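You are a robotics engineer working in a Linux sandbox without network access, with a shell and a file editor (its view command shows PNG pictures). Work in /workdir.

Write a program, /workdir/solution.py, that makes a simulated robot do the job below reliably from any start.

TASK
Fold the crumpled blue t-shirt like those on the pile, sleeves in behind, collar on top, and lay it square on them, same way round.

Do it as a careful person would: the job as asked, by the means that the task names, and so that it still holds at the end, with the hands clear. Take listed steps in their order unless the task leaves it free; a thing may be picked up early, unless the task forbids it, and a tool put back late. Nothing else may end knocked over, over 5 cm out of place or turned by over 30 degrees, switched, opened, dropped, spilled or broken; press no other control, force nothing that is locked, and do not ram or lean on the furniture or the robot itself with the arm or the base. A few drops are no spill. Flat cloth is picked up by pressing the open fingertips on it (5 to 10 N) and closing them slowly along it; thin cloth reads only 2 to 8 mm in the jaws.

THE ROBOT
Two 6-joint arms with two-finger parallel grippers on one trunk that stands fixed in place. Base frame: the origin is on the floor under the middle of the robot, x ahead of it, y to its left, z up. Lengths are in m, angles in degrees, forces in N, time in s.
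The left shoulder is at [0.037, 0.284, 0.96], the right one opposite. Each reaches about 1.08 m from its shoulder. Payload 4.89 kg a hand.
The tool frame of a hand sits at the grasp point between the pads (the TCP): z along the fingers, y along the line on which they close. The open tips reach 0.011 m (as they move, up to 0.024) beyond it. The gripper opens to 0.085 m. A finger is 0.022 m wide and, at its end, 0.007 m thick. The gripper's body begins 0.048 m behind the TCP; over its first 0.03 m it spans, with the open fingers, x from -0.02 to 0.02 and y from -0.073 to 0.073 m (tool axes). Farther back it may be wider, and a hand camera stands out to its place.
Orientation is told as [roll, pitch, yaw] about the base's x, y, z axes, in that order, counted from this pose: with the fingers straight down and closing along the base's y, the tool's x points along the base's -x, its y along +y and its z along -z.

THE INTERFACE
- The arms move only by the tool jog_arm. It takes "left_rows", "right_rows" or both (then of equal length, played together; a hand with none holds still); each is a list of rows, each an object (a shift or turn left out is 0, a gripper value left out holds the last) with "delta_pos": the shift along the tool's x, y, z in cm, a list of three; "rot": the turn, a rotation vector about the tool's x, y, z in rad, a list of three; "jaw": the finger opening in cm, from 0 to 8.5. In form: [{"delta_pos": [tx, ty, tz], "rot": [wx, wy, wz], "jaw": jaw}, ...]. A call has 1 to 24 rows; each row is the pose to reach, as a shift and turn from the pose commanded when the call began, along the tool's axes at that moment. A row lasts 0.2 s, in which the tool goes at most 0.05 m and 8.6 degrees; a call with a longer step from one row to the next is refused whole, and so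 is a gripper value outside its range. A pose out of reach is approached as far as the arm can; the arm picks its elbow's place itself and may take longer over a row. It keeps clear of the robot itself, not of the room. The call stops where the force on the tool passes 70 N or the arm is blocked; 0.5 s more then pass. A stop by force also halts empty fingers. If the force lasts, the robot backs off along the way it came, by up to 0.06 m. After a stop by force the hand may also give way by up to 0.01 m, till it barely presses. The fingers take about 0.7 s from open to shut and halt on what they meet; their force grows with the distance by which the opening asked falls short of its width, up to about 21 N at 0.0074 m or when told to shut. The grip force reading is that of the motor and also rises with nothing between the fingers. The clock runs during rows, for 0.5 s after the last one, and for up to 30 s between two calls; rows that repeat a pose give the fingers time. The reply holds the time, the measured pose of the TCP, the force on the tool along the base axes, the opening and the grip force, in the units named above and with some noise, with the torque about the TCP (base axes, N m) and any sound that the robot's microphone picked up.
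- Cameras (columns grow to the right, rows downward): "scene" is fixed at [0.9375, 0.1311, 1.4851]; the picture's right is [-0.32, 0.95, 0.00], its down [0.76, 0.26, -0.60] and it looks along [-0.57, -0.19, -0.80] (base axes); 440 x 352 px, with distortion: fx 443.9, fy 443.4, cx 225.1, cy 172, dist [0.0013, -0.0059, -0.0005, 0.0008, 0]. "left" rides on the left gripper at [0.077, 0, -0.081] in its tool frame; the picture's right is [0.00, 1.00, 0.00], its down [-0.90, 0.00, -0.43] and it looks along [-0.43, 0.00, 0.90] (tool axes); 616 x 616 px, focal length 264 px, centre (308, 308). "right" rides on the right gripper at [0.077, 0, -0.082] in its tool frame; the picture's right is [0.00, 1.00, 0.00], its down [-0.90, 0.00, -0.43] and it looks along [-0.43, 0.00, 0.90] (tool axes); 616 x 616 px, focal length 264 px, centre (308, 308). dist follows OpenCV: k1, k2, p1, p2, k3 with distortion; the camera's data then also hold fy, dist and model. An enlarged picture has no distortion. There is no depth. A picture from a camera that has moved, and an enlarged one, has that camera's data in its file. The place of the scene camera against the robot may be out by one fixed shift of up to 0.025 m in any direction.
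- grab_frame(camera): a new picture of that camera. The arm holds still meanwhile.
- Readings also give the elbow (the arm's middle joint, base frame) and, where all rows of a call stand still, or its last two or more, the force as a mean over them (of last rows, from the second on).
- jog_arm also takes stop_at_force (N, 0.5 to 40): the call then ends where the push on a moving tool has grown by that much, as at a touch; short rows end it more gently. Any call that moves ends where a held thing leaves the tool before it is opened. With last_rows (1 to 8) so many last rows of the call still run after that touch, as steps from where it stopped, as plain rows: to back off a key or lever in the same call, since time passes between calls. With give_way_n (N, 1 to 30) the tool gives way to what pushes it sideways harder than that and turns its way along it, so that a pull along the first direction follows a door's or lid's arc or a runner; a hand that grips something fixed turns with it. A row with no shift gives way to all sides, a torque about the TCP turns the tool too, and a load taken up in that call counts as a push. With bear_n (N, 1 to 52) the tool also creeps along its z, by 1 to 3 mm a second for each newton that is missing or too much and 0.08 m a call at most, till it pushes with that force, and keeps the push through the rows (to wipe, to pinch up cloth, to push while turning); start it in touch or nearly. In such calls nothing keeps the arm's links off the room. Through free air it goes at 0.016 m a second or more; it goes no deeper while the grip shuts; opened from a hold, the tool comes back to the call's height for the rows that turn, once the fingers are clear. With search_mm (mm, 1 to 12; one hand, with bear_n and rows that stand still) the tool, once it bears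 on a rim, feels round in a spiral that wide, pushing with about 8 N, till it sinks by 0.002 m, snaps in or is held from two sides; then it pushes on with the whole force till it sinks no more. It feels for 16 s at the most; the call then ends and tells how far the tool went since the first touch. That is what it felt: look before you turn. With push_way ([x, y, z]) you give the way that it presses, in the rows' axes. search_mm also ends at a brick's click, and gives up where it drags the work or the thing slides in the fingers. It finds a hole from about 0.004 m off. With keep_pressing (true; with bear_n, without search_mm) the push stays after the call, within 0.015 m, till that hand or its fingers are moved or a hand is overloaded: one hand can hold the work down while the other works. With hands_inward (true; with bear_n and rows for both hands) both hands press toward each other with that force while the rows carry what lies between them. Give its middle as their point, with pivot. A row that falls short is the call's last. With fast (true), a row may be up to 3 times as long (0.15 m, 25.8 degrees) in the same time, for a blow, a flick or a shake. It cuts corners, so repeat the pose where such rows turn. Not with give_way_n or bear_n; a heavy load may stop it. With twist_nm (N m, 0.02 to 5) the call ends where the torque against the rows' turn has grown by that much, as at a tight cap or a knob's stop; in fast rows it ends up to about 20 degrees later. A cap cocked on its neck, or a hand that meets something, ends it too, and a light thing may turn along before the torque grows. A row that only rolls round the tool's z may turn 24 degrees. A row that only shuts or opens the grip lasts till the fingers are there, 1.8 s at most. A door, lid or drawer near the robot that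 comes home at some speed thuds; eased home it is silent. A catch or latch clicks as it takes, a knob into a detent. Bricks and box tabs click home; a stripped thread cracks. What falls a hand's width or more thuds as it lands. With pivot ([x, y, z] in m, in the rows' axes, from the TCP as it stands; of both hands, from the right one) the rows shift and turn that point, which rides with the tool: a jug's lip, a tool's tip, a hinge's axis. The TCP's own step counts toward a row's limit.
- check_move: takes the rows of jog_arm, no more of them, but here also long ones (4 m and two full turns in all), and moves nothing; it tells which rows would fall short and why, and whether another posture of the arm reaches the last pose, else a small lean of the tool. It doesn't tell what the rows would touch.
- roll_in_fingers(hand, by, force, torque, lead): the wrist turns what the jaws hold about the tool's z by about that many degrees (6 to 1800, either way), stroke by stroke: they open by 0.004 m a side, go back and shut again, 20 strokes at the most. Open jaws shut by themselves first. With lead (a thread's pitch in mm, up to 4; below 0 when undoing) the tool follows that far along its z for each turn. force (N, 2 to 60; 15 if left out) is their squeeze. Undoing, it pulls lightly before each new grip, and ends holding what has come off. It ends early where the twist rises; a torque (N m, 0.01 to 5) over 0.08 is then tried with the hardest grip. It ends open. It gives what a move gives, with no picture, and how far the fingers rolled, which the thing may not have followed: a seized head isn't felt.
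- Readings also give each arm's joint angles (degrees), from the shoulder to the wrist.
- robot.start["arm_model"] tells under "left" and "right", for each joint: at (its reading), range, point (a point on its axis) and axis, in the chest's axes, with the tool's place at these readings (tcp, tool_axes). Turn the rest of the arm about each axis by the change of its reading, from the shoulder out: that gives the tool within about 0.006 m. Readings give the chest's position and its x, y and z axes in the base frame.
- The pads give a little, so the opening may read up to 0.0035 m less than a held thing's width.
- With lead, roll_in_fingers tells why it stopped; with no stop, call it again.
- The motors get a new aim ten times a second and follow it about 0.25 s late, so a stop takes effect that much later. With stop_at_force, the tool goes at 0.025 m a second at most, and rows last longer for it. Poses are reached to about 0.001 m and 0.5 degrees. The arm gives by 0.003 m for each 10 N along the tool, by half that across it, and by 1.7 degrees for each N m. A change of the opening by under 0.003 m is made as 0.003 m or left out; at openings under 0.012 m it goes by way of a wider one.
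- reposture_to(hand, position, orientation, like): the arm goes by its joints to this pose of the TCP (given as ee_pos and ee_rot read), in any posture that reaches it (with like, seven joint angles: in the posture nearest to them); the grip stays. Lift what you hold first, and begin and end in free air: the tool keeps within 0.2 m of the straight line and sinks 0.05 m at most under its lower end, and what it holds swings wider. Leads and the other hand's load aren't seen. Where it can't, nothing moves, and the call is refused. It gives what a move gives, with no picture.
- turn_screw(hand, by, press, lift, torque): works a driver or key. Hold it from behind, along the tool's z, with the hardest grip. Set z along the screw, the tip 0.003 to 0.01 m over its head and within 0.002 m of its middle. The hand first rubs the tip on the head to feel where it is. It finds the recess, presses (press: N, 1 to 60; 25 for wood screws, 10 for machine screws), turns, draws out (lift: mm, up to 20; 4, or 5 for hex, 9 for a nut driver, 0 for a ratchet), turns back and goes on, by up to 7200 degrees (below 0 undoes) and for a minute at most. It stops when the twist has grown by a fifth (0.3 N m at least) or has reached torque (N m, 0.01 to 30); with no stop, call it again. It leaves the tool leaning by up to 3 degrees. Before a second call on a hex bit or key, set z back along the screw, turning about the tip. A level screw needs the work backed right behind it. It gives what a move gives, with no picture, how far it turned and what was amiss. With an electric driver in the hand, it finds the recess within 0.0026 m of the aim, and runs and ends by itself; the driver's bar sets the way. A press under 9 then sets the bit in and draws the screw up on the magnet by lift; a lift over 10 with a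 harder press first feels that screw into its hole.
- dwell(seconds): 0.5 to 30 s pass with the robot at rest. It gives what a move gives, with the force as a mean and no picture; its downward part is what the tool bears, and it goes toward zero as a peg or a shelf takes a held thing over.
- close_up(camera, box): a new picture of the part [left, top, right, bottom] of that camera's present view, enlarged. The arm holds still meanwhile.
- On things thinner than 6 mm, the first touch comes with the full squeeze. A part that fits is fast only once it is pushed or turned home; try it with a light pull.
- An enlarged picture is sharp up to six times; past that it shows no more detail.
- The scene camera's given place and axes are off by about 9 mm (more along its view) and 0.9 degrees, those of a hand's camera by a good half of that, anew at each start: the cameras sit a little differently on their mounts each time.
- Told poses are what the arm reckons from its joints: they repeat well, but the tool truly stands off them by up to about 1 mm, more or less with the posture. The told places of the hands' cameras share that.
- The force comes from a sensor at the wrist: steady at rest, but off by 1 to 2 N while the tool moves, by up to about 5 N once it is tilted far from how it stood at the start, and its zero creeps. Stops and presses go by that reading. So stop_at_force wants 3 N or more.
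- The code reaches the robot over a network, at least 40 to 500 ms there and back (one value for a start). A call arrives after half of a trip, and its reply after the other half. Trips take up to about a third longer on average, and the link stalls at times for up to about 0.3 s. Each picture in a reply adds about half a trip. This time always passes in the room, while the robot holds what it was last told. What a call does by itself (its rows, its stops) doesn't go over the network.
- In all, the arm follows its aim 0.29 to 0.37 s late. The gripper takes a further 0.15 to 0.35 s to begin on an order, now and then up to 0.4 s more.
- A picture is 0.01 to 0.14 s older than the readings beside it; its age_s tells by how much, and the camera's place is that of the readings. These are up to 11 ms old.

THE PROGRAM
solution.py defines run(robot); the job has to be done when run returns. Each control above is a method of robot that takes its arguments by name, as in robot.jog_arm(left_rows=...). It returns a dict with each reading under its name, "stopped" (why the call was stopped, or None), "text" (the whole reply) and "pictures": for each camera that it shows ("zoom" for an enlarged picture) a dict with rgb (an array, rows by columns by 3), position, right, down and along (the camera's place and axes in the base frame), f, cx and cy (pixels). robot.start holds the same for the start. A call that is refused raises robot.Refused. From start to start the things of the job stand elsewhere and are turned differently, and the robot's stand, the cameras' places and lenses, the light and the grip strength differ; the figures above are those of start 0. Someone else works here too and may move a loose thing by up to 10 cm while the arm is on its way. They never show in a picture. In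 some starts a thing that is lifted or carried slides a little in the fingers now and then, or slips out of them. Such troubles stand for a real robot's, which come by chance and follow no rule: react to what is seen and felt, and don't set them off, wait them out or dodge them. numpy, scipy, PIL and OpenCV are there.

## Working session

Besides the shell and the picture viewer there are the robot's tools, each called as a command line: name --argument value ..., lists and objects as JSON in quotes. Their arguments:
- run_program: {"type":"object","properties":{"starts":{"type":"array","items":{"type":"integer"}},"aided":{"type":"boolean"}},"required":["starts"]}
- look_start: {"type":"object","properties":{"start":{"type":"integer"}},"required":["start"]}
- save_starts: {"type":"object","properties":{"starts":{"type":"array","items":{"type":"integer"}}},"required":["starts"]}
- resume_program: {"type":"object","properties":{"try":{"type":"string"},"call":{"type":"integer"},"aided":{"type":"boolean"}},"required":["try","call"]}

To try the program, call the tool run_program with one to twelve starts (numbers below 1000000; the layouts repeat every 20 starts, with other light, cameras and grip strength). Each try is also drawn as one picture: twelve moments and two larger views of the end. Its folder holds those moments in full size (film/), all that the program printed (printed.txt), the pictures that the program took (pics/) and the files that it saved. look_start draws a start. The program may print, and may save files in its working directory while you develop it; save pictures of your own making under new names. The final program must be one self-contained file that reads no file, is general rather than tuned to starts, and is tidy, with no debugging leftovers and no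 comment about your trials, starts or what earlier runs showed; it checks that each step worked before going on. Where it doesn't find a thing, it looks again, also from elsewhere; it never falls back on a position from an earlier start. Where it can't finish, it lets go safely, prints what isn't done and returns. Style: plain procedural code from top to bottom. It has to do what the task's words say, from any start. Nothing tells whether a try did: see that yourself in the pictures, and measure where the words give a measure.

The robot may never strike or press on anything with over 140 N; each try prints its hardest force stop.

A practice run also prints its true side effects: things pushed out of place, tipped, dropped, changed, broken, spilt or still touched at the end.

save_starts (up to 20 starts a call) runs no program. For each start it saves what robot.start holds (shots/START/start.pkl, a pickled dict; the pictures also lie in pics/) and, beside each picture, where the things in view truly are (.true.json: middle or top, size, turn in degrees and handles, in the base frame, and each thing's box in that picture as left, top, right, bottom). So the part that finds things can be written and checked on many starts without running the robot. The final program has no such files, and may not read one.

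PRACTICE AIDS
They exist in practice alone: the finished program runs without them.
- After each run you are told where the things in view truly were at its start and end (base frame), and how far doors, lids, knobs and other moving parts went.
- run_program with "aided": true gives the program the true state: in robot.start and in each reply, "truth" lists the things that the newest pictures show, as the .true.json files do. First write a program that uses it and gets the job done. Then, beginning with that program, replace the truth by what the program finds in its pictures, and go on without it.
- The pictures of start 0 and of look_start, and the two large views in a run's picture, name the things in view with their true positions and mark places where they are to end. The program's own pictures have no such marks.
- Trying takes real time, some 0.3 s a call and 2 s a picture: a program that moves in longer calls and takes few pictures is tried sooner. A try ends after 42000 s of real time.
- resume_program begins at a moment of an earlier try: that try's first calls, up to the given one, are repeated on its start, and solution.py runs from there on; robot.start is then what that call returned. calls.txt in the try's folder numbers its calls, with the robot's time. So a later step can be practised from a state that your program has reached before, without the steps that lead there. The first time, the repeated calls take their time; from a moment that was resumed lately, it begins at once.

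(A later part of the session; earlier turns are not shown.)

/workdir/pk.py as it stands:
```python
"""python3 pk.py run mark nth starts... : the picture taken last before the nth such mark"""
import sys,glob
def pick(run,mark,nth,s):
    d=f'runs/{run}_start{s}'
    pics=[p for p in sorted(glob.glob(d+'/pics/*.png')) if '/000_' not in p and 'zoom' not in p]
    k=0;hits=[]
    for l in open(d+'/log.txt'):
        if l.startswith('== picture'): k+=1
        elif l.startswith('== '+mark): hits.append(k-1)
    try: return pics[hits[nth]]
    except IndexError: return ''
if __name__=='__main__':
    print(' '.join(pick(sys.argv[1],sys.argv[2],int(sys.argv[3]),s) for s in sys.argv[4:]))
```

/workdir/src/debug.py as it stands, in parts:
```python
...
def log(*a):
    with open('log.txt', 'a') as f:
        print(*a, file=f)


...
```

```bash
cd /workdir && for s in 12 13 14 15 16 17 18 19 20 21 22 23; do echo "--- s$s"; python3 - <<E
import re
t=0;out=[]
for l in open('runs/016_start$s/log.txt'):
    m=re.match(r'#\d+ t=([\d.]+)',l)
    if m: t=float(m.group(1))
    if l.startswith('==') and re.match(r'== (variant|held|FAILED|span|shoulder|front|edge|stack|tight)',l) or '!!' in l:
        x=l[3:].strip()
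        x=re.sub(r"[()',]",'',x).replace('left','L').replace('right','R')
        x=re.sub(r' +',' ',x)
        if x.startswith('held'): x='held '+' '.join(f'{a}{1000*float(b):.1f}' for a,b in re.findall(r'([LR]) (-?[\d.e-]+) ',x))
        out.append(f'{t:.0f}:{x[:70]}')
print('; '.join(out))
E
done
```

```text
--- s12
0:variant 0 4.5 0.003 5.5 0.005 0.152 0.075 0.128; 30:held L3.1; 48:held R2.5; 57:span 0.717 l3:0.028 r1:0.079; 69:shoulder [0.671 0. ] 49.4 0.0027 0; 101:held R3.6; 144:held L3.1; 157:span 0.414 l3:0.182 r2:0.168; 173:front [-0.013 -0.017] -2.5 0.178 0.117; 199:held L3.9 R3.6; 206:span 0.444 l3:0.259 r2:0.246; 220:front [-0.091 -0.028] 0.5 0.182 0.12; 245:held L6.7 R3.1; 260:front [-0.09 0.026] -2.0 0.178 0.122; 260:FAILED the cloth lies out of reach; 291:held L2.5; 341:held L0.0; 351:held L2.0; 386:held R3.1; 395:span 0.704 l0:0.107 r2:0.256; 407:shoulder [ 0.651 -0.115] 35.2 0.0101 207; 419:held L1.7
--- s13
0:variant 1 5.5 0.003 5.5 0.005 0.152 0.075 0.128; 19:held L2.3; 41:held R2.6; 52:span 0.745 l3:0.028 r1:0.064; 63:shoulder [0.64 0.002] 41.5 0.003 0; 75:held R2.6; 111:held L0.0; 119:held L0.0; 128:held L0.0; 129:FAILED the fingers caught no cloth; 181:held L2.0; 200:held R2.0; 208:span 0.544 l2:0.246 r0:0.181; 220:shoulder [ 0.717 -0.053] 50.1 0.008 0; 230:held L1.7; 247:held R2.0; 259:span 0.647 l2:0.226 r0:0.023; 271:shoulder [0.72 0.045] 60.0 0.0069 863; 280:held L1.7; 298:held R2.0; 309:span 0.778 l3:0.162 r1:0.024; 321:shoulder [ 0.732 -0.112] 52.4 0.0069 127; 330:held L3.3; 346:held R4.0; 357:span 0.762 l0:0.026 r2:0.028; 369:shoulder [ 0.626 -0.058] 49.1 0.0139 0; 386:held L2.6; 404:held R3.3; 413:span 0.731 l3:0.028 r2:0.032
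--- s14
0:variant 2 4.5 0.003 6.5 0.004 0.152 0.075 0.128; 33:held L3.3; 51:held R3.0; 62:span 0.778 l3:0.028 r1:0.024; 72:shoulder [ 0.634 -0.026] 45.6 0.0037 0; 83:held R3.0; 120:held L0.0; 128:held L0.0; 136:held L0.0; 138:FAILED the fingers caught no cloth; 204:held L3.0; 236:held R3.3; 247:span 0.752 l0:0.044 r2:0.031; 258:shoulder [ 0.61 -0.084] 46.5 0.0151 0; 268:held L3.0; 293:held R5.9; 303:span 0.702 l3:0.071 r1:0.065; 314:shoulder [ 0.631 -0.074] 55.4 0.0024 5; 332:held R3.0; 369:held L1.9; 383:span 0.439 l3:0.172 r2:0.198; 399:front [-0.019 -0.033] 4.3 0.18 0.119
--- s15
0:variant 3 5.5 0.003 6.5 0.004 0.152 0.075 0.128; 27:held L2.0; 46:held R2.3; 59:span 0.779 l3:0.037 r1:0.028; 74:shoulder [0.677 0.002] 49.3 0.0028 0; 86:held R2.0; 132:held L0.0; 142:held L0.0; 157:held L0.0; 159:FAILED the fingers caught no cloth; 216:held L2.3; 245:held R4.1; 256:span 0.779 l1:0.029 r3:0.025; 271:shoulder [ 0.65 -0.099] 51.6 0.014 783; 291:held L2.3; 310:held R7.2; 323:span 0.722 l2:0.065 r0:0.029; 335:shoulder [ 0.636 -0.122] 43.4 0.02 0; 347:held L2.3; 374:held R4.3; 385:span 0.754 l1:0.026 r3:0.039; 397:shoulder [ 0.623 -0.069] 46.2 0.0139 795; 409:held L1.7
--- s16
0:variant 4 4.5 0.003 5.5 0.005 0.152 0.095 0.128; 23:held L2.0; 49:held R3.2; 60:span 0.749 l3:0.033 r1:0.073; 71:shoulder [0.649 0.01 ] 42.0 0.0029 0; 82:held L0.0; 92:held L2.4; 110:held R2.0; 121:span 0.762 l3:0.291 r1:0.043; 132:shoulder [ 0.626 -0.089] 46.8 0.0102 0; 143:held L1.6; 152:held L2.0; 178:held R3.6; 189:span 0.779 l0:0.035 r2:0.032; 200:shoulder [ 0.576 -0.059] 41.4 0.0122 0; 215:held L1.6; 232:held L2.4; 258:held R3.2; 270:span 0.741 l3:0.013 r2:0.034; 281:shoulder [0.637 0.075] 63.5 0.0119 0; 293:held L1.2; 303:held L2.0; 326:held R6.0; 336:span 0.714 l0:0.198 r2:0.123; 348:shoulder [ 0.662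 -0.038] 38.6 0.01 0; 348:FAILED the shirt does not come to lie open; 367:held L2.0; 395:held R2.8; 404:span 0.744 l3:0.028 r2:0.034; 416:shoulder [0.602 0.042] 37.0 0.0175 0
--- s17
0:variant 5 5.5 0.003 5.5 0.005 0.152 0.095 0.128; 22:held L2.1; 39:held R2.3; 49:span 0.737 l3:0.038 r1:0.072; 61:shoulder [ 0.663 -0.054] 51.2 0.0046 0; 71:held R2.7; 107:held L2.7; 119:span 0.449 l3:0.150 r2:0.182; 134:front [-0.026 -0.021] -5.4 0.176 0.116; 151:! stopped: stopped in row 1 L hand: the force on the tool passed its l; 155:held L3.2 R3.6; 161:span 0.438 l3:0.263 r2:0.253; 174:front [-0.075 -0.024] 1.1 0.177 0.121; 199:held L4.8 R4.8; 215:front [-0.084 0.027] -0.9 0.174 0.124; 245:held L3.6 R3.2; 263:held L4.0; 273:held L3.6; 287:front [-0.073 -0.022] -6.4 0.169 0.124; 307:held L2.1; 338:! stopped: stopped in row 12 L hand: the held thing L the tool; the co; 338:FAILED an arm could not follow its path; 353:held L2.7; 385:held R2.7; 397:span 0.695 l0:0.164 r2:0.104; 409:shoulder [ 0.655 -0.042] 32.4 0.0108 0; 419:held L2.1
--- s18
0:variant 6 4.5 0.003 6.5 0.004 0.152 0.095 0.128; 36:held L3.2; 63:held R2.9; 73:span 0.743 l3:0.028 r1:0.027; 86:shoulder [ 0.688 -0.018] 50.3 0.0039 0; 108:held R3.6; 149:held L2.5; 163:span 0.432 l3:0.180 r2:0.162; 178:front [-0.035 -0.03 ] 2.1 0.18 0.119; 205:held L3.6 R3.6; 212:span 0.452 l3:0.250 r2:0.259; 228:front [-0.083 -0.033] 1.1 0.179 0.121; 256:held L5.0 R5.8; 274:front [-0.085 0.033] 1.6 0.175 0.127; 308:held L5.0 R7.2; 324:front [-0.079 0.003] -1.4 0.179 0.126; 324:edge 1 0.141 0.142; 324:edge -1 0.151 0.152; 326:stack [0.615 0.319] 2.9 [0.296 0.369]; 337:stack [0.707 0.333] 5.7 [0.296 0.37 ]; 349:stack [0.69 0.534] 4.1 [0.297 0.371]
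--- s19
0:variant 7 5.5 0.003 6.5 0.004 0.152 0.095 0.128; 21:held L3.3; 57:held R2.1; 69:span 0.779 l3:0.034 r1:0.028; 80:shoulder [ 0.665 -0.014] 45.6 0.0027 0; 110:held R3.3; 159:held L0.0; 172:held L0.0; 184:held L0.0; 186:FAILED the fingers caught no cloth; 260:held L6.3; 285:held R3.9; 296:span 0.661 l2:0.072 r0:0.048; 307:shoulder [0.689 0.007] 58.1 0.0033 615; 318:held L2.7; 350:held R2.1; 361:span 0.779 l3:0.032 r1:0.078; 372:shoulder [ 0.675 -0.007] 46.9 0.0044 0; 401:held R2.4
--- s20
0:variant 8 lay_front 2 L; 23:held L3.2; 47:held R2.7; 57:span 0.747 l3:0.037 r1:0.042; 71:shoulder [ 0.682 -0.016] 45.6 0.0042 0; 84:held R2.7; 123:held L2.7; 132:FAILED forced slip; 173:! stopped: stopped in row 12 L hand: the held thing L the tool; the co; 173:FAILED an arm could not follow its path; 196:held L2.4; 215:held R3.2; 226:span 0.738 l0:0.029 r2:0.210; 239:shoulder [ 0.639 -0.05 ] 43.9 0.013 181; 250:held L1.9; 270:held R1.9; 280:span 0.779 l1:0.024 r3:0.189; 293:shoulder [ 0.663 -0.096] 54.3 0.0097 1271; 309:held L2.7; 328:held R3.5; 338:span 0.718 l2:0.026 r3:0.040; 350:shoulder [0.669 0.069] 60.0 0.0094 6; 361:held L3.2; 381:held R2.7; 392:span 0.693 l0:0.079 r2:0.303; 406:shoulder [ 0.698 -0.105] 33.4 0.0122 0
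--- s21
0:variant 4 4.5 0.003 5.5 0.005 0.152 0.095 0.128; 30:held L2.8; 47:held R2.4; 57:span 0.763 l3:0.028 r1:0.055; 68:shoulder [ 0.691 -0.022] 44.2 0.0029 0; 80:held R2.8; 118:held L3.6; 133:span 0.451 l3:0.072 r2:0.167; 148:front [0.012 0.011] -7.6 0.182 0.118; 173:held L2.8 R2.4; 180:span 0.427 l3:0.267 r2:0.234; 194:front [-0.088 -0.023] -1.1 0.181 0.119; 226:held L4.0 R4.4; 244:held L4.0; 255:held L5.6; 272:front [-0.083 0.026] 3.9 0.172 0.117; 303:held L3.2 R3.6; 321:held L4.0; 340:held L4.8; 354:front [-0.077 -0.017] 1.4 0.172 0.118; 372:held L2.8
--- s22
0:variant 6 4.5 0.003 6.5 0.004 0.152 0.095 0.128; 25:held L2.7; 50:held R2.7; 61:span 0.773 l3:0.027 r1:0.029; 74:shoulder [ 0.7 -0.019] 51.2 0.0029 0; 88:held R2.7; 132:held L2.0; 144:span 0.427 l3:0.189 r2:0.174; 161:front [-0.036 -0.03 ] 1.7 0.182 0.117; 190:held L3.2 R5.2; 197:span 0.409 l3:0.248 r2:0.214; 212:front [-0.097 -0.044] 0.2 0.18 0.122; 241:held L6.0 R6.0; 258:front [-0.098 0.037] -1.3 0.18 0.123; 285:held L4.4 R4.8; 302:front [-0.098 -0.005] -3.3 0.178 0.126; 302:edge 1 0.148 0.149; 302:edge -1 0.146 0.148; 304:stack [0.619 0.328] 2.3 [0.298 0.352]; 316:stack [0.727 0.336] 3.6 [0.298 0.354]; 327:! stopped: stopped in row 14 L hand: the held thing L the tool; the co; 327:FAILED an arm could not follow its path; 329:stack [0.726 0.596] -1.1 [0.297 0.353]; 339:stack [0.709 0.598] -2.5 [0.299 0.352]
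--- s23
0:variant 6 4.5 0.003 6.5 0.004 0.152 0.095 0.128; 22:held L3.1; 56:held R2.7; 67:span 0.778 l3:0.027 r1:0.047; 78:shoulder [ 0.701 -0.023] 53.7 0.005 0; 106:held R3.1; 166:held L2.3; 178:span 0.421 l3:0.185 r2:0.175; 194:front [-0.041 -0.032] 0.1 0.182 0.117; 231:held L3.5 R5.9; 238:span 0.435 l3:0.252 r2:0.246; 252:front [-0.084 -0.043] 0.6 0.182 0.12; 295:held L4.7 R6.2; 313:front [-0.087 0.035] 1.1 0.182 0.125; 359:held L5.9 R4.7; 374:front [-0.082 -0.009] -1.4 0.175 0.127; 374:edge 1 0.146 0.149; 374:edge -1 0.145 0.147; 376:stack [0.62 0.33] 2.5 [0.297 0.365]; 386:stack [0.724 0.34 ] 4.5 [0.297 0.366]; 398:stack [0.71 0.58] 3.4 [0.298 0.367]
```

```bash
cd /workdir && sed -n '/== shoulder/,/FAILED/p' runs/016_start13/log.txt | cut -c1-260 | head -90; diff <(sed -n '/def take_shoulders/,/def lay_front/p' src/c_steps_015.py) /dev/null | head -60
```

```text
== shoulder [0.64  0.002] 41.5 0.003 0
#25 t=67.3 w=1713 l:[0.6812, 0.161, 1.2826] a(-90,11) F[-1.2, -0.1, 0.0] w85.1 g0.0 r:[0.6569, 0.2808, 0.7791] a(-30,20) F[0.8, 0.6, 0.1] w34.7 g0.0 
     T [[0.493, 0.108, 0.746], [0.42, -0.112, 0.531], [0.506, 0.318, 0.746], [0.928, -0.139, 0.759]] n[0.819, 0.169, 0.742] open 0.58
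#26 t=69.0 w=1759 l:[0.6812, 0.1611, 1.2823] a(-90,11) F[-1.1, -0.1, -0.6] w85.1 g0.0 r:[0.6576, 0.2805, 0.767] a(-30,20) F[0.8, 0.5, 1.3] w34.7 g0.0 
     T [[0.493, 0.108, 0.746], [0.42, -0.112, 0.531], [0.506, 0.318, 0.746], [0.928, -0.139, 0.759]] n[0.819, 0.169, 0.742] open 0.58
== pinch right [0.664 0.277] ((-30.0), (20.0)) z 0.0012
#27 t=72.8 w=1868 l:[0.6811, 0.161, 1.2824] a(-90,11) F[-1.3, -0.4, -0.6] w85.1 g0.1 r:[0.6576, 0.2805, 0.7676] a(-30,20) F[0.2, -0.7, 4.7] w4.0 g3.6 
     T [[0.495, 0.115, 0.746], [0.418, -0.105, 0.53], [0.506, 0.325, 0.746], [0.928, -0.139, 0.759]] n[0.82, 0.169, 0.742] open 0.58
#28 t=74.4 w=1907 l:[0.6811, 0.161, 1.2824] a(-90,11) F[-1.4, -0.1, -0.3] w85.1 g0.1 r:[0.6577, 0.2807, 0.7675] a(-30,20) F[-0.2, -0.7, 4.7] w2.6 g43.8 
     T [[0.495, 0.115, 0.746], [0.417, -0.104, 0.53], [0.506, 0.325, 0.746], [0.928, -0.139, 0.759]] n[0.82, 0.169, 0.742] open 0.58
== grip ('right', 0.0026, 43.8, 4.7)
#29 t=75.3 w=1930 l:[0.6813, 0.161, 1.2822] a(-90,11) F[-1.2, 0.0, -0.4] w85.1 g0.1 r:[0.6576, 0.2807, 0.7782] a(-30,20) F[-0.1, -0.3, -0.3] w2.6 g43.8 
     T [[0.496, 0.116, 0.746], [0.417, -0.103, 0.53], [0.511, 0.329, 0.745], [0.928, -0.139, 0.759]] n[0.819, 0.169, 0.742] open 0.58
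== held ('right', 0.0026, 43.8)
#30 t=78.7 w=2034 l:[0.6813, 0.161, 1.2823] a(-90,11) F[-0.6, 0.2, -0.8] w85.1 g0.0 r:[0.5811, 0.0116, 0.8966] a(0,80) F[2.3, 0.9, -0.1] w2.6 g43.5 
     T [[0.49, 0.096, 0.771], [0.418, -0.093, 0.531], [0.572, 0.113, 0.77], [0.928, -0.139, 0.759]] n[0.718, -0.02, 0.776] open 0.35
#31 t=80.7 w=2086 l:[0.701, 0.5081, 1.2202] a(-90,0) F[0.0, -0.5, -0.3] w85.1 g0.0 r:[0.5816, 0.0121, 0.8963] a(0,80) F[2.3, 0.9, -0.3] w2.6 g44.2 
     T [[0.49, 0.096, 0.77], [0.418, -0.093, 0.531], [0.572, 0.113, 0.77], [0.928, -0.139, 0.759]] n[0.718, -0.02, 0.775] open 0.35
== picture
== pile [(([0.701, 0.585]), (7.5), (0.0033))]
== push 1 -0.241 -3.6 [277.   0.] 0.028
#32 t=82.9 w=2147 l:[0.6864, 0.7686, 0.8303] a(-83,0) F[-0.5, -0.2, 0.3] w85.1 g0.1 r:[0.5814, 0.0118, 0.8962] a(0,80) F[2.3, 1.2, -0.2] w2.6 g43.1 
     T [[0.49, 0.096, 0.77], [0.418, -0.093, 0.531], [0.572, 0.113, 0.77], [0.928, -0.139, 0.759]] n[0.718, -0.02, 0.775] open 0.35
#33 t=86.4 w=2237 l:[0.7071, 0.6113, 0.7581] a(-85,-0) F[-0.5, 1.5, 0.0] w85.1 g0.1 r:[0.5816, 0.0116, 0.8959] a(0,80) F[2.4, 0.9, -0.5] w2.6 g44.1 
     T [[0.49, 0.096, 0.77], [0.418, -0.093, 0.531], [0.572, 0.113, 0.77], [0.928, -0.139, 0.759]] n[0.718, -0.02, 0.774] open 0.35
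#34 t=89.8 w=2321 l:[0.7185, 0.5281, 0.8291] a(-86,0) F[-0.6, -0.3, -0.1] w85.1 g0.1 r:[0.5816, 0.0117, 0.8958] a(0,80) F[2.0, 1.1, -0.3] w2.6 g43.8 
     T [[0.49, 0.096, 0.77], [0.418, -0.093, 0.531], [0.572, 0.113, 0.77], [0.928, -0.139, 0.759]] n[0.718, -0.019, 0.774] open 0.35
#35 t=91.8 w=2375 l:[0.7255, 0.2682, 1.2198] a(-90,-0) F[-0.2, -0.9, 0.0] w85.1 g0.1 r:[0.5817, 0.0113, 0.8959] a(0,80) F[2.5, 0.4, -0.6] w2.6 g44.0 
     T [[0.49, 0.096, 0.771], [0.418, -0.093, 0.531], [0.572, 0.113, 0.77], [0.928, -0.139, 0.759]] n[0.718, -0.02, 0.774] open 0.35
== picture
== pile [(([0.727, 0.349]), (5.5), (0.0032))]
== push 0 -0.116 -3.2 [365.   0.] 0.028
#36 t=94.9 w=2457 l:[0.9482, 0.3546, 0.8273] a(6,-0) F[0.2, 0.4, 0.0] w85.1 g0.2 r:[0.5817, 0.0117, 0.8959] a(0,80) F[2.4, 0.3, -0.3] w2.6 g43.9 
     T [[0.49, 0.096, 0.77], [0.418, -0.093, 0.531], [0.572, 0.113, 0.77], [0.928, -0.139, 0.759]] n[0.718, -0.019, 0.775] open 0.35
#37 t=99.2 w=2564 l:[0.832, 0.3376, 0.8297] a(2,-0) F[-0.2, -0.3, -0.4] w85.1 g0.1 r:[0.5816, 0.0117, 0.8959] a(0,80) F[2.5, 0.5, -0.3] w2.6 g43.9 
     T [[0.49, 0.096, 0.77], [0.418, -0.093, 0.531], [0.572, 0.113, 0.77], [0.928, -0.139, 0.759]] n[0.718, -0.02, 0.774] open 0.35
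#38 t=101.6 w=2620 l:[0.6097, 0.2638, 1.2197] a(-90,-0) F[0.0, 0.0, -0.1] w85.1 g0.1 r:[0.5813, 0.0117, 0.896] a(0,80) F[2.1, 0.7, -0.4] w2.6 g43.7 
     T [[0.49, 0.096, 0.77], [0.418, -0.093, 0.531], [0.572, 0.113, 0.77], [0.928, -0.139, 0.759]] n[0.718, -0.02, 0.775] open 0.35
== picture
== pile [(([0.611, 0.341]), (2.6), (0.0031))]
#39 t=104.6 w=2698 l:[0.9103, 0.0073, 0.7759] a(-30,10) F[-0.5, 0.0, 0.3] w34.7 g0.1 r:[0.5814, 0.0116, 0.8959] a(0,80) F[2.0, 0.4, -0.3] w2.6 g43.3 
     T [[0.49, 0.096, 0.77], [0.418, -0.093, 0.531], [0.572, 0.113, 0.77], [0.928, -0.138, 0.759]] n[0.718, -0.019, 0.774] open 0.36
#40 t=106.1 w=2737 l:[0.9125, 0.0078, 0.7672] a(-30,10) F[-0.2, -0.4, 2.5] w34.7 g0.4 r:[0.5815, 0.0116, 0.8959] a(0,80) F[2.1, 0.2, -0.3] w2.6 g43.8 
     T [[0.49, 0.096, 0.77], [0.418, -0.093, 0.531], [0.572, 0.113, 0.77], [0.93, -0.135, 0.759]] n[0.72, -0.021, 0.777] open 0.36
== pinch left [0.916 0.006] ((-30.0), (10.0)) z 0.0021
#41 t=108.9 w=2805 l:[0.9116, 0.0073, 0.7679] a(-30,10) F[-1.1, -0.6, 5.4] w5.3 g0.3 r:[0.5814, 0.0116, 0.896] a(0,80) F[2.3, 0.4, -0.3] w2.6 g43.8 
     T [[0.49, 0.096, 0.77], [0.418, -0.093, 0.531], [0.572, 0.113, 0.77], [0.929, -0.125, 0.759]] n[0.73, -0.023, 0.784] open 0.36
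#42 t=110.2 w=2838 l:[0.9124, 0.0078, 0.7672] a(-30,10) F[-1.7, -1.0, 4.5] w0.0 g31.5 r:[0.5814, 0.0116, 0.896] a(0,80) F[2.2, 0.4, -0.3] w2.6 g43.2 
     T [[0.49, 0.096, 0.77], [0.418, -0.093, 0.531], [0.572, 0.113, 0.77], [0.929, -0.124, 0.759]] n[0.733, -0.022, 0.786] open 0.36
== grip ('left', 0.0, 31.5, 4.5)
#43 t=111.2 w=2860 l:[0.9122, 0.0079, 0.7785] a(-30,10) F[-0.2, -0.1, 0.1] w0.0 g32.1 r:[0.5816, 0.0117, 0.8959] a(0,80) F[2.1, 0.3, -0.4] w2.6 g43.2 
     T [[0.49, 0.096, 0.77], [0.418, -0.093, 0.531], [0.572, 0.113, 0.77], [0.929, -0.124, 0.759]] n[0.719, -0.02, 0.775] open 0.35
== held ('left', 0.0, 32.1)
#44 t=112.7 w=2893 l:[0.9122, 0.0079, 0.7786] a(-30,10) F[0.2, -0.3, -0.2] w41.9 g0.0 r:[0.5815, 0.0117, 0.8959] a(0,80) F[2.2, 0.2, -0.1] w2.6 g43.3 
     T [[0.49, 0.096, 0.77], [0.418, -0.093, 0.531], [0.572, 0.113, 0.77], [0.929, -0.125, 0.759]] n[0.71, -0.018, 0.769] open 0.35
#45 t=114.4 w=2926 l:[0.9121, 0.0079, 0.7664] a(-30,10) F[-0.3, -0.2, 1.8] w41.9 g0.6 r:[0.5815, 0.0117, 0.8959] a(0,80) F[2.1, 0.3, -0.3] w2.6 g44.0 
     T [[0.49, 0.096, 0.77], [0.418, -0.093, 0.531], [0.572, 0.113, 0.77], [0.929, -0.125, 0.759]] n[0.71, -0.018, 0.769] open 0.35
== pinch left [0.916 0.006] ((-30.0), (10.0)) z 0.0013
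#46 t=117.1 w=3002 l:[0.9121, 0.0068, 0.7673] a(-30,10) F[-1.7, -1.4, 6.7] w5.6 g0.5 r:[0.5814, 0.0116, 0.8961] a(0,80) F[2.3, 0.4, -0.3] w2.6 g44.2 
     T [[0.49, 0.096, 0.77], [0.418, -0.093, 0.531], [0.572, 0.113, 0.77], [0.93, -0.116, 0.759]] n[0.717, -0.019, 0.774] open 0.35
#47 t=118.4 w=3039 l:[0.9118, 0.0068, 0.767] a(-30,10) F[-1.6, -1.8, 6.7] w0.0 g35.9 r:[0.5814, 0.0116, 0.896] a(0,80) F[2.1, 0.3, -0.2] w2.6 g43.7 
     T [[0.49, 0.096, 0.77], [0.418, -0.093, 0.531], [0.572, 0.113, 0.77], [0.93, -0.113, 0.759]] n[0.718, -0.018, 0.775] open 0.35
== grip ('left', 0.0, 35.9, 6.7)
#48 t=119.4 w=3067 l:[0.9124, 0.0084, 0.7769] a(-30,10) F[-0.9, -0.4, -0.6] w0.0 g35.1 r:[0.5816, 0.0116, 0.8959] a(0,80) F[2.2, 0.4, -0.2] w2.6 g44.1 
     T [[0.49, 0.096, 0.77], [0.418, -0.093, 0.531], [0.572, 0.113, 0.77], [0.929, -0.114, 0.759]] n[0.715, -0.018, 0.772] open 0.35
== held ('left', 0.0, 35.1)
#49 t=121.1 w=3113 l:[0.9124, 0.0077, 0.7771] a(-30,10) F[-0.2, -0.1, -0.2] w49.2 g0.1 r:[0.5816, 0.0116, 0.8959] a(0,80) F[2.3, 0.2, -0.4] w2.6 g43.8 
     T [[0.49, 0.096, 0.77], [0.418, -0.093, 0.531], [0.572, 0.113, 0.77], [0.929, -0.116, 0.759]] n[0.706, -0.018, 0.767] open 0.35
#50 t=122.7 w=3159 l:[0.9125, 0.0083, 0.7661] a(-30,10) F[0.0, 0.1, 1.7] w49.2 g0.1 r:[0.5815, 0.0116, 0.896] a(0,80) F[2.3, 0.4, -0.5] w2.6 g43.6 
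     T [[0.49, 0.096, 0.77], [0.418, -0.093, 0.531], [0.572, 0.113, 0.77], [0.929, -0.117, 0.759]] n[0.706, -0.018, 0.767] open 0.35
== pinch left [0.916 0.006] ((-30.0), (10.0)) z 0.0010
#51 t=125.0 w=3224 l:[0.912, 0.0068, 0.7682] a(-30,10) F[-1.8, -3.0, 10.0] w7.3 g1.5 r:[0.5813, 0.0116, 0.8961] a(0,80) F[2.0, 0.3, -0.2] w2.6 g43.6 
     T [[0.49, 0.096, 0.77], [0.418, -0.093, 0.531], [0.572, 0.112, 0.77], [0.932, -0.103, 0.759]] n[0.714, -0.017, 0.772] open 0.35
#52 t=126.6 w=3273 l:[0.9119, 0.0071, 0.7679] a(-30,10) F[-2.1, -2.7, 10.9] w0.0 g33.9 r:[0.5813, 0.0116, 0.8961] a(0,80) F[2.0, 0.3, -0.5] w2.6 g44.1 
     T [[0.49, 0.096, 0.77], [0.418, -0.093, 0.531], [0.572, 0.112, 0.77], [0.933, -0.098, 0.76]] n[0.717, -0.016, 0.774] open 0.35
== grip ('left', 0.0, 33.9, 10.9)
#53 t=127.5 w=3301 l:[0.912, 0.0082, 0.7754] a(-30,10) F[-0.5, -0.1, -0.2] w0.0 g34.7 r:[0.5816, 0.0117, 0.8959] a(0,80) F[2.2, 0.2, -0.2] w2.6 g44.0 
     T [[0.49, 0.096, 0.77], [0.418, -0.093, 0.531], [0.572, 0.112, 0.77], [0.931, -0.099, 0.76]] n[0.714, -0.016, 0.771] open 0.35
== held ('left', 0.0, 34.7)
#54 t=129.0 w=3340 l:[0.912, 0.0082, 0.7755] a(-30,10) F[-0.3, 0.0, -0.3] w56.1 g0.0 r:[0.5816, 0.0117, 0.8959] a(0,80) F[2.2, 0.2, -0.4] w2.6 g44.0 
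     T [[0.49, 0.096, 0.77], [0.418, -0.093, 0.531], [0.572, 0.112, 0.77], [0.929, -0.105, 0.76]] n[0.707, -0.015, 0.767] open 0.34
== FAILED the fingers caught no cloth
== shoulder [ 0.717 -0.053] 50.1 0.008 0
#90 t=222.8 w=5330 l:[0.8671, -0.0652, 0.7768] a(-30,10) F[-0.1, -0.1, 0.6] w30.4 g0.1 r:[0.3131, -0.113, 0.9525] a(50,20) F[0.2, -0.2, 0.1] w24.8 g0.1 
     T [[0.396, -0.013, 0.64], [0.694, 0.186, 0.758], [0.891, 0.108, 0.741], [0.452, 0.067, 0.746]] n[0.713, 0.224, 0.742] open 0.47
#91 t=224.3 w=5377 l:[0.8683, -0.0648, 0.7685] a(-30,10) F[-0.4, -0.1, 1.9] w30.4 g0.3 r:[0.313, -0.1128, 0.9525] a(50,20) F[0.1, -0.6, 0.3] w24.8 g0.1 
     T [[0.396, -0.013, 0.64], [0.695, 0.186, 0.758], [0.892, 0.106, 0.741], [0.452, 0.067, 0.746]] n[0.713, 0.224, 0.742] open 0.47
== pinch left [ 0.871 -0.067] ((-30.0), (10.0)) z 0.0034
#92 t=227.9 w=5504 l:[0.8677, -0.0653, 0.7689] a(-30,10) F[-1.1, -1.3, 4.7] w4.3 g2.0 r:[0.3129, -0.1129, 0.9525] a(50,20) F[0.1, -0.5, 0.2] w24.8 g0.0 
     T [[0.395, -0.013, 0.641], [0.695, 0.186, 0.758], [0.898, 0.095, 0.741], [0.452, 0.067, 0.746]] n[0.713, 0.224, 0.742] open 0.47
1,21d0
< def take_shoulders(angle, shoulders):
<     """Take the near shoulder aside with the right hand, bring the pile up, and take the far shoulder with the left."""
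<     near, far = shoulders
<     aside = at(far + 0.335 * way(178), 0.885)
<     aims = pinch_aims({'left': (at(far, TOP + 0.025), angle + 105, -40), 'right': (aside, None, 0)})
<     pinch({'right': (near, angle + 75, -40)})
<     move({'right': [place('right') + 0.04 * UP, aside]}, ends={'right': aims['right']})
<     slide_pile(WORKPLACE, find_pile, 0, (1, 0), 0.022)
<     pinch({'left': (far, angle + 105, -40)})
< 
< 
< def abreast(x, z, span):
<     """Places of the hands side by side, in line with the pile."""
<     return {hand: np.array([x, state['pile'][0][1] + side * span / 2, z]) for hand, side in zip(HANDS, (1, -1))}
< 
< 
< def follow(stations, **options):
<     move({hand: [station[hand] for station in stations] for hand in HANDS}, **options)
< 
< 
< def lay_front():
```

```bash
cd /workdir && grep -n "shoulder" src/c_steps_015.py | head -30; cat pv2.py; ls runs/016_start13/pics | head -30
```

```text
222:    """Stretch the shirt between the hands and draw it onto the table, so that its far shoulder lies free."""
232:    """Shake the shirt out until it lies face down with its shoulders free; where these are, the near one first."""
237:        mark('shoulder', np.round(frame[0], 3), round(frame[1], 1), round(miss, 4), white.sum())
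248:def take_shoulders(angle, shoulders):
249:    """Take the near shoulder aside with the right hand, bring the pile up, and take the far shoulder with the left."""
250:    near, far = shoulders
269:    """Hang the shirt by its shoulders before the table and draw it over the pile, face up."""
"""python3 pv2.py out cols height z x0 x1 y0 y1 files..."""
import sys, plan, mont
a=sys.argv
mont.mont([plan.view(f,float(a[4]),*map(float,a[5:9]),s=0.0012) for f in a[9:]],a[1],int(a[2]),int(a[3]))
000_left.json
000_left.png
000_right.json
000_right.png
000_scene.json
000_scene.png
006_left.json
006_left.png
008_left.json
008_left.png
019_right.json
019_right.png
035_left.json
035_left.png
047_left.json
047_left.png
054_left.json
054_left.png
059_left.json
059_left.png
091_left.json
091_left.png
096_left.json
096_left.png
102_left.json
102_left.png
104_left.json
104_left.png
114_right.json
114_right.png
```

```bash
cd /workdir && sed -n 205,248p src/c_steps_015.py; python3 pv2.py v/a.jpg 3 520 0.746 0.45 1.1 -0.2 0.45 runs/016_start13/pics/035_left.png runs/016_start13/pics/054_left.png runs/016_start13/pics/059_left.png $(python3 pk.py 016 shoulder 0 14) $(python3 pk.py 016 pile 2 14) $(python3 pk.py 016 pile 3 14); grep -h "pinch" runs/016_start1[3459]/log.txt | head -0; for s in 12 13 14 15 17 18 19 20 21 22 23; do echo s$s $(grep "== pinch" runs/016_start$s/log.txt | sed -n 3,4p); done;  for s in 0 1 2 3 4 5 6 7 8 9 10 11; do echo s$s $(grep -E "== (pinch|shoulder)" runs/015_start$s/log.txt | sed -n 3,5p); done
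```

```text
    raise Failed('the pile does not slide to its place')


# ---------------------------------------------------------------- the job

def take_diagonal(xy, along):
    """Hang the shirt from the left hand's pinch at xy, and take the point that hangs lowest with the right."""
    pinch({'left': (xy, along, -30)})
    move({'left': [(0.6, 0.16, 1.2), (0.52, 0.18, 1.56)], 'right': [place('right'), (0.3, -0.22, 1.12)]}, speed=0.32)
    move({'left': [(0.64, 0.2, 1.41), (0.97, 0.27, 1.02)], 'right': [place('right'), (0.42, 0.1, 1.1)]}, ends={'right': (30, 15)})
    tail = pieces(survey(look('right'), TOP + 0.006, without_pile=True)[0])
    if not tail:
        raise Failed('the end of the hanging shirt is not to be seen')
    pinch({'right': (*tip_toward(GRID[tail[0]], way(205)), 40)}, opening=3.5)


def lay_diagonal():
    """Stretch the shirt between the hands and draw it onto the table, so that its far shoulder lies free."""
    carry([(0.96, 0.3, 1.08), (0.94, 0.38, 1.2)], [(0.13, 0.95), (0.14, 1.18)], 0.6, speed=0.32)
    span = stretch(0.78) - 0.02
    far = 0.975 - 0.7 * max(0, 0.73 - span)
    carry([(0.92, 0.58, 1.3)], [(0.26, 1.28)], span)
    carry([(far - 0.015, 0.29, 1.1), (far, -0.07, 0.795)], [(0.08, 1.08), (-0.11, 0.88)], span, speed=0.3)
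    release(*HANDS)


def spread():
    """Shake the shirt out until it lies face down with its shoulders free; where these are, the near one first."""
    for turn in range(4):
        cloth, white = find_cloth()
        frame = fit_outline(cloth, YOKE, (np.array([0.675, -0.02]), 48.0), 0.08, 10)[0]
        frame, miss = fit_outline(cloth, SHOULDER, frame, 0.01, 3)
        mark('shoulder', np.round(frame[0], 3), round(frame[1], 1), round(miss, 4), white.sum())
        face_down = turn > 0 and white.sum() < 100
        inner = spot(frame, 0.14, np.array([0.19, -0.18]))
        if face_down and miss < 0.0075 and covered(cloth, inner).all() and inner[1][0] < 0.96:
            return frame[1], [p + (min(0.095, edge_along(cloth, p, way(frame[1]))) - 0.016) * way(frame[1]) for p in inner]
        points = GRID[cloth & (np.linalg.norm(GRID - BASES['left'][:2], axis=-1) < 1.04) & (GRID[..., 1] > -0.14)]
        take_diagonal(*tip_toward(points, way(-20 if face_down and miss < 0.009 else 100)))
        lay_diagonal()
    raise Failed('the shirt does not come to lie open')


def take_shoulders(angle, shoulders):
s12 == pinch right [0.656 0.274] ((-30.0), (20.0)) z 0.0008 == pinch left [0.942 0.039] ((-30.0), (20.0)) z 0.0020
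s13 == pinch right [0.664 0.277] ((-30.0), (20.0)) z 0.0012 == pinch left [0.916 0.006] ((-30.0), (10.0)) z 0.0021
s14 == pinch right [0.637 0.248] ((-50.0), (10.0)) z 0.0018 == pinch left [ 0.903 -0.009] ((-30.0), (20.0)) z 0.0013
s15 == pinch right [0.664 0.278] ((-30.0), (20.0)) z 0.0018 == pinch left [0.942 0.034] ((-30.0), (20.0)) z -0.0005
s17 == pinch right [0.644 0.226] ((-50.0), (20.0)) z 0.0010 == pinch left [ 0.93 -0.009] ((-30.0), (20.0)) z 0.0025
s18 == pinch right [0.666 0.253] ((-40.0), (20.0)) z 0.0005 == pinch left [0.96 0.028] ((-30.0), (30.0)) z 0.0020
s19 == pinch right [0.668 0.26 ] ((-30.0), (20.0)) z 0.0012 == pinch left [0.933 0.002] ((-30.0), (20.0)) z -0.0008
s20 == pinch right [0.681 0.255] ((-30.0), (20.0)) z 0.0019 == pinch left [0.955 0.005] ((-30.0), (20.0)) z 0.0010
s21 == pinch right [0.701 0.253] ((-30.0), (30.0)) z 0.0019 == pinch left [ 0.936 -0.035] ((-30.0), (30.0)) z 0.0030
s22 == pinch right [0.676 0.254] ((-30.0), (20.0)) z 0.0007 == pinch left [0.97 0.029] ((-20.0), (30.0)) z 0.0016
s23 == pinch right [0.663 0.247] ((-40.0), (20.0)) z 0.0013 == pinch left [0.965 0.031] ((-20.0), (30.0)) z 0.0010
s0 == pinch right [0.582 0.029] ((80.0), (-40.0)) z 0.0029 == shoulder [0.636 0.026] 48.1 0.0033 0 == pinch right [0.627 0.3 ] ((-30.0), (20.0)) z 0.0018
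s1 == pinch right [0.627 0.101] ((0.0), (30.0)) z -0.0001 == shoulder [ 0.677 -0.005] 43.5 0.0041 0 == pinch right [0.689 0.268] ((-20.0), (20.0)) z 0.0021
s2 == pinch right [0.516 0.049] ((-10.0), (20.0)) z -0.0011 == shoulder [ 0.676 -0.012] 48.9 0.0043 0 == pinch right [0.661 0.26 ] ((-40.0), (20.0)) z 0.0014
s3 == pinch right [0.505 0.098] ((10.0), (10.0)) z 0.0014 == shoulder [0.684 0.003] 47.6 0.0044 0 == pinch right [0.681 0.282] ((-20.0), (20.0)) z 0.0002
s4 == pinch right [0.496 0.057] ((0.0), (20.0)) z 0.0009 == shoulder [ 0.669 -0.009] 47.2 0.0028 0 == pinch right [0.666 0.268] ((-30.0), (20.0)) z 0.0024
s5 == pinch right [0.6 0.137] ((10.0), (20.0)) z -0.0004 == shoulder [ 0.724 -0.005] 55.1 0.0042 1 == pinch right [0.683 0.269] ((-20.0), (20.0)) z 0.0014
s6 == pinch right [0.508 0.073] ((0.0), (10.0)) z 0.0015 == shoulder [ 0.649 -0.011] 46.3 0.0031 0 == pinch right [0.65 0.265] ((-40.0), (20.0)) z 0.0022
s7 == pinch right [0.541 0.184] ((30.0), (0.0)) z 0.0016 == shoulder [ 0.647 -0.039] 57.3 0.0045 0 == pinch right [0.596 0.234] ((-50.0), (0.0)) z 0.0025
s8 == pinch right [0.539 0.035] ((-10.0), (30.0)) z 0.0023 == shoulder [0.669 0.005] 47.9 0.0028 0 == pinch right [0.665 0.284] ((-20.0), (20.0)) z 0.0025
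s9 == pinch right [0.542 0.053] ((-10.0), (20.0)) z -0.0004 == shoulder [ 0.666 -0.002] 47.1 0.0025 0 == pinch right [0.664 0.275] ((-30.0), (20.0)) z 0.0020
s10 == pinch right [0.536 0.08 ] ((0.0), (20.0)) z 0.0024 == shoulder [0.631 0.014] 47.6 0.0036 0 == pinch right [0.622 0.285] ((-40.0), (10.0)) z 0.0020
s11 == pinch right [0.611 0.039] ((-10.0), (40.0)) z 0.0009 == shoulder [ 0.673 -0.01 ] 46.7 0.0024 0 == pinch right [0.674 0.268] ((-30.0), (20.0)) z 0.0025
```

View /workdir/v/a.jpg

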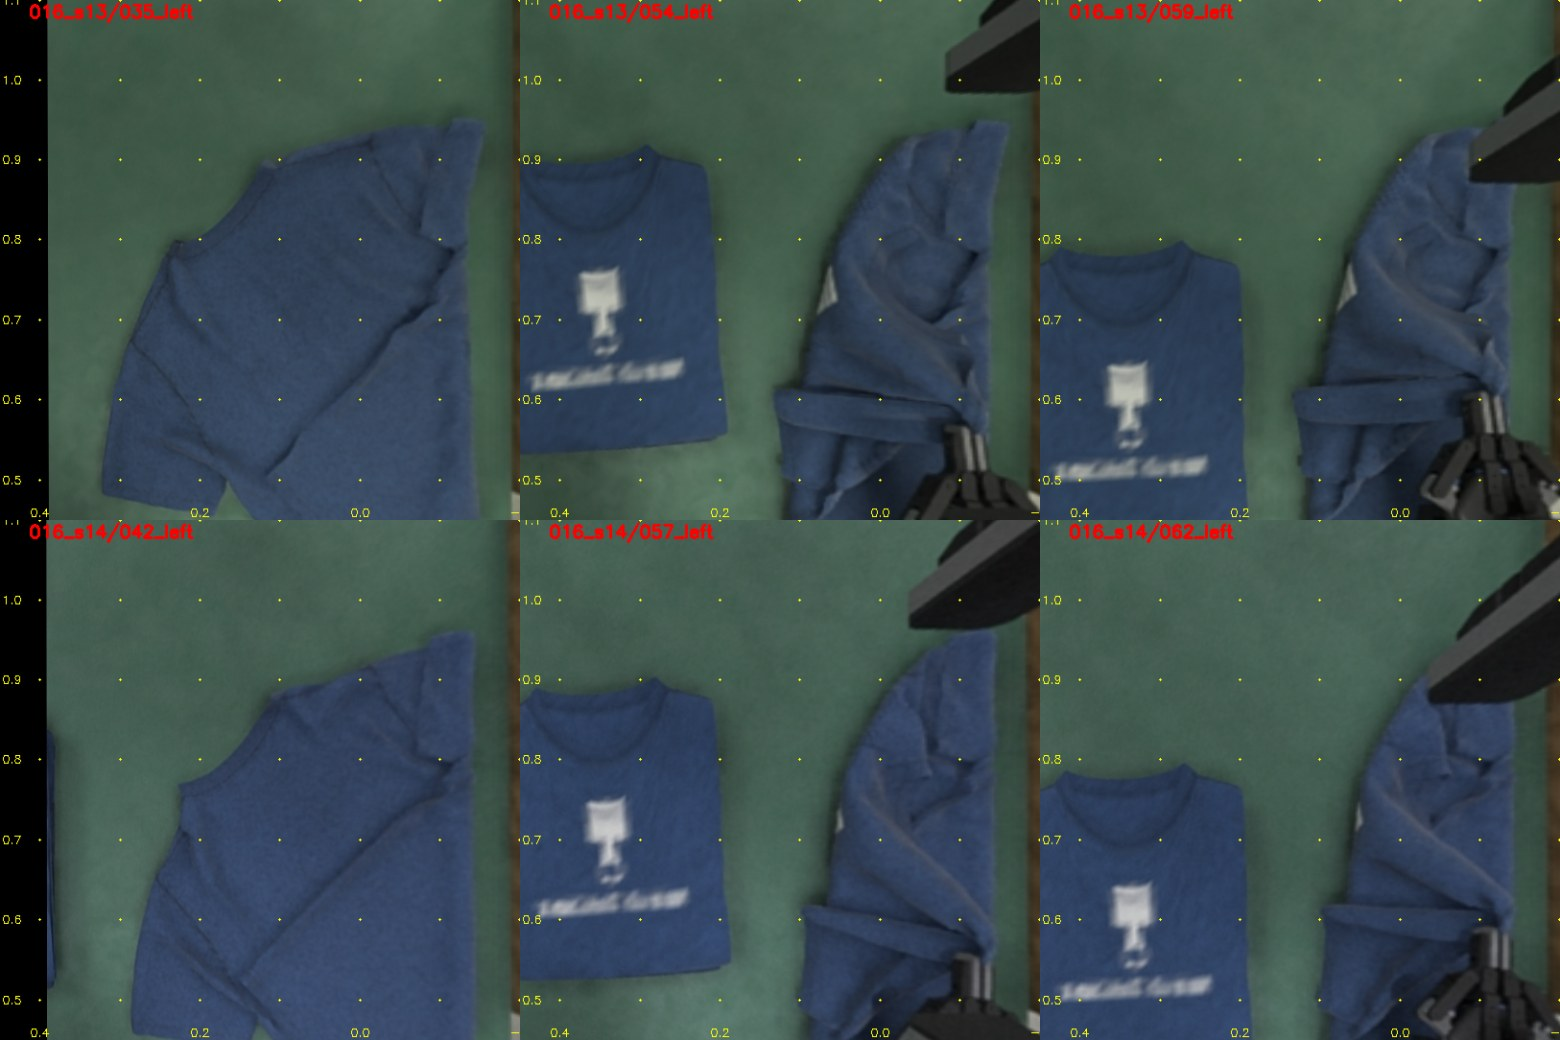

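```bash
cd /workdir && python3 pv2.py v/a.jpg 5 400 0.785 0.38 0.86 0.1 0.58 $(python3 pk.py 016 front 0 17 18 21 22 23) $(python3 pk.py 016 front 1 17 18 21 22 23) $(python3 pk.py 016 front 2 17 18 21 22 23) $(python3 pk.py 016 front 3 17 18 21 22 23); for s in 17 18 21 22 23; do echo s$s; grep -E "== shape" runs/016_start$s/log.txt | cut -c1-200; done
```

```text
s17
== shape ([[171, -240], [138, 268], [-197, 203], [-242, -227]], 0.806)
== shape ([[69, -313], [72, 225], [-176, 187], [-184, -273]], 0.813)
== shape ([[52, -274], [140, 147], [-173, 146], [-207, -221]], 0.819)
== shape ([[160, -163], [140, 118], [-159, 128], [-184, -129]], 0.834)
s18
== shape ([[179, -214], [167, 194], [-198, 191], [-248, -245]], 0.788)
== shape ([[74, -314], [69, 245], [-180, 194], [-175, -260]], 0.804)
== shape ([[64, -256], [157, 153], [-165, 144], [-176, -203]], 0.817)
== shape ([[151, -140], [167, 138], [-167, 129], [-173, -140]], 0.823)
s21
== shape ([[185, -210], [197, 204], [-218, 228], [-214, -221]], 0.801)
== shape ([[114, -271], [137, 170], [-172, 181], [-170, -266]], 0.805)
== shape ([[135, -215], [140, 167], [-168, 134], [-139, -225]], 0.809)
== shape ([[159, -151], [144, 145], [-163, 115], [-154, -144]], 0.82)
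s22
== shape ([[174, -221], [159, 157], [-206, 181], [-255, -246]], 0.791)
== shape ([[105, -281], [138, 156], [-182, 168], [-176, -256]], 0.801)
== shape ([[114, -220], [147, 150], [-166, 146], [-180, -188]], 0.817)
== shape ([[131, -144], [149, 136], [-167, 132], [-174, -137]], 0.82)
s23
== shape ([[165, -223], [143, 197], [-195, 200], [-253, -238]], 0.79)
== shape ([[47, -340], [71, 218], [-180, 178], [-184, -252]], 0.802)
== shape ([[42, -288], [148, 145], [-165, 143], [-186, -186]], 0.82)
== shape ([[149, -154], [139, 141], [-162, 128], [-171, -139]], 0.828)
```

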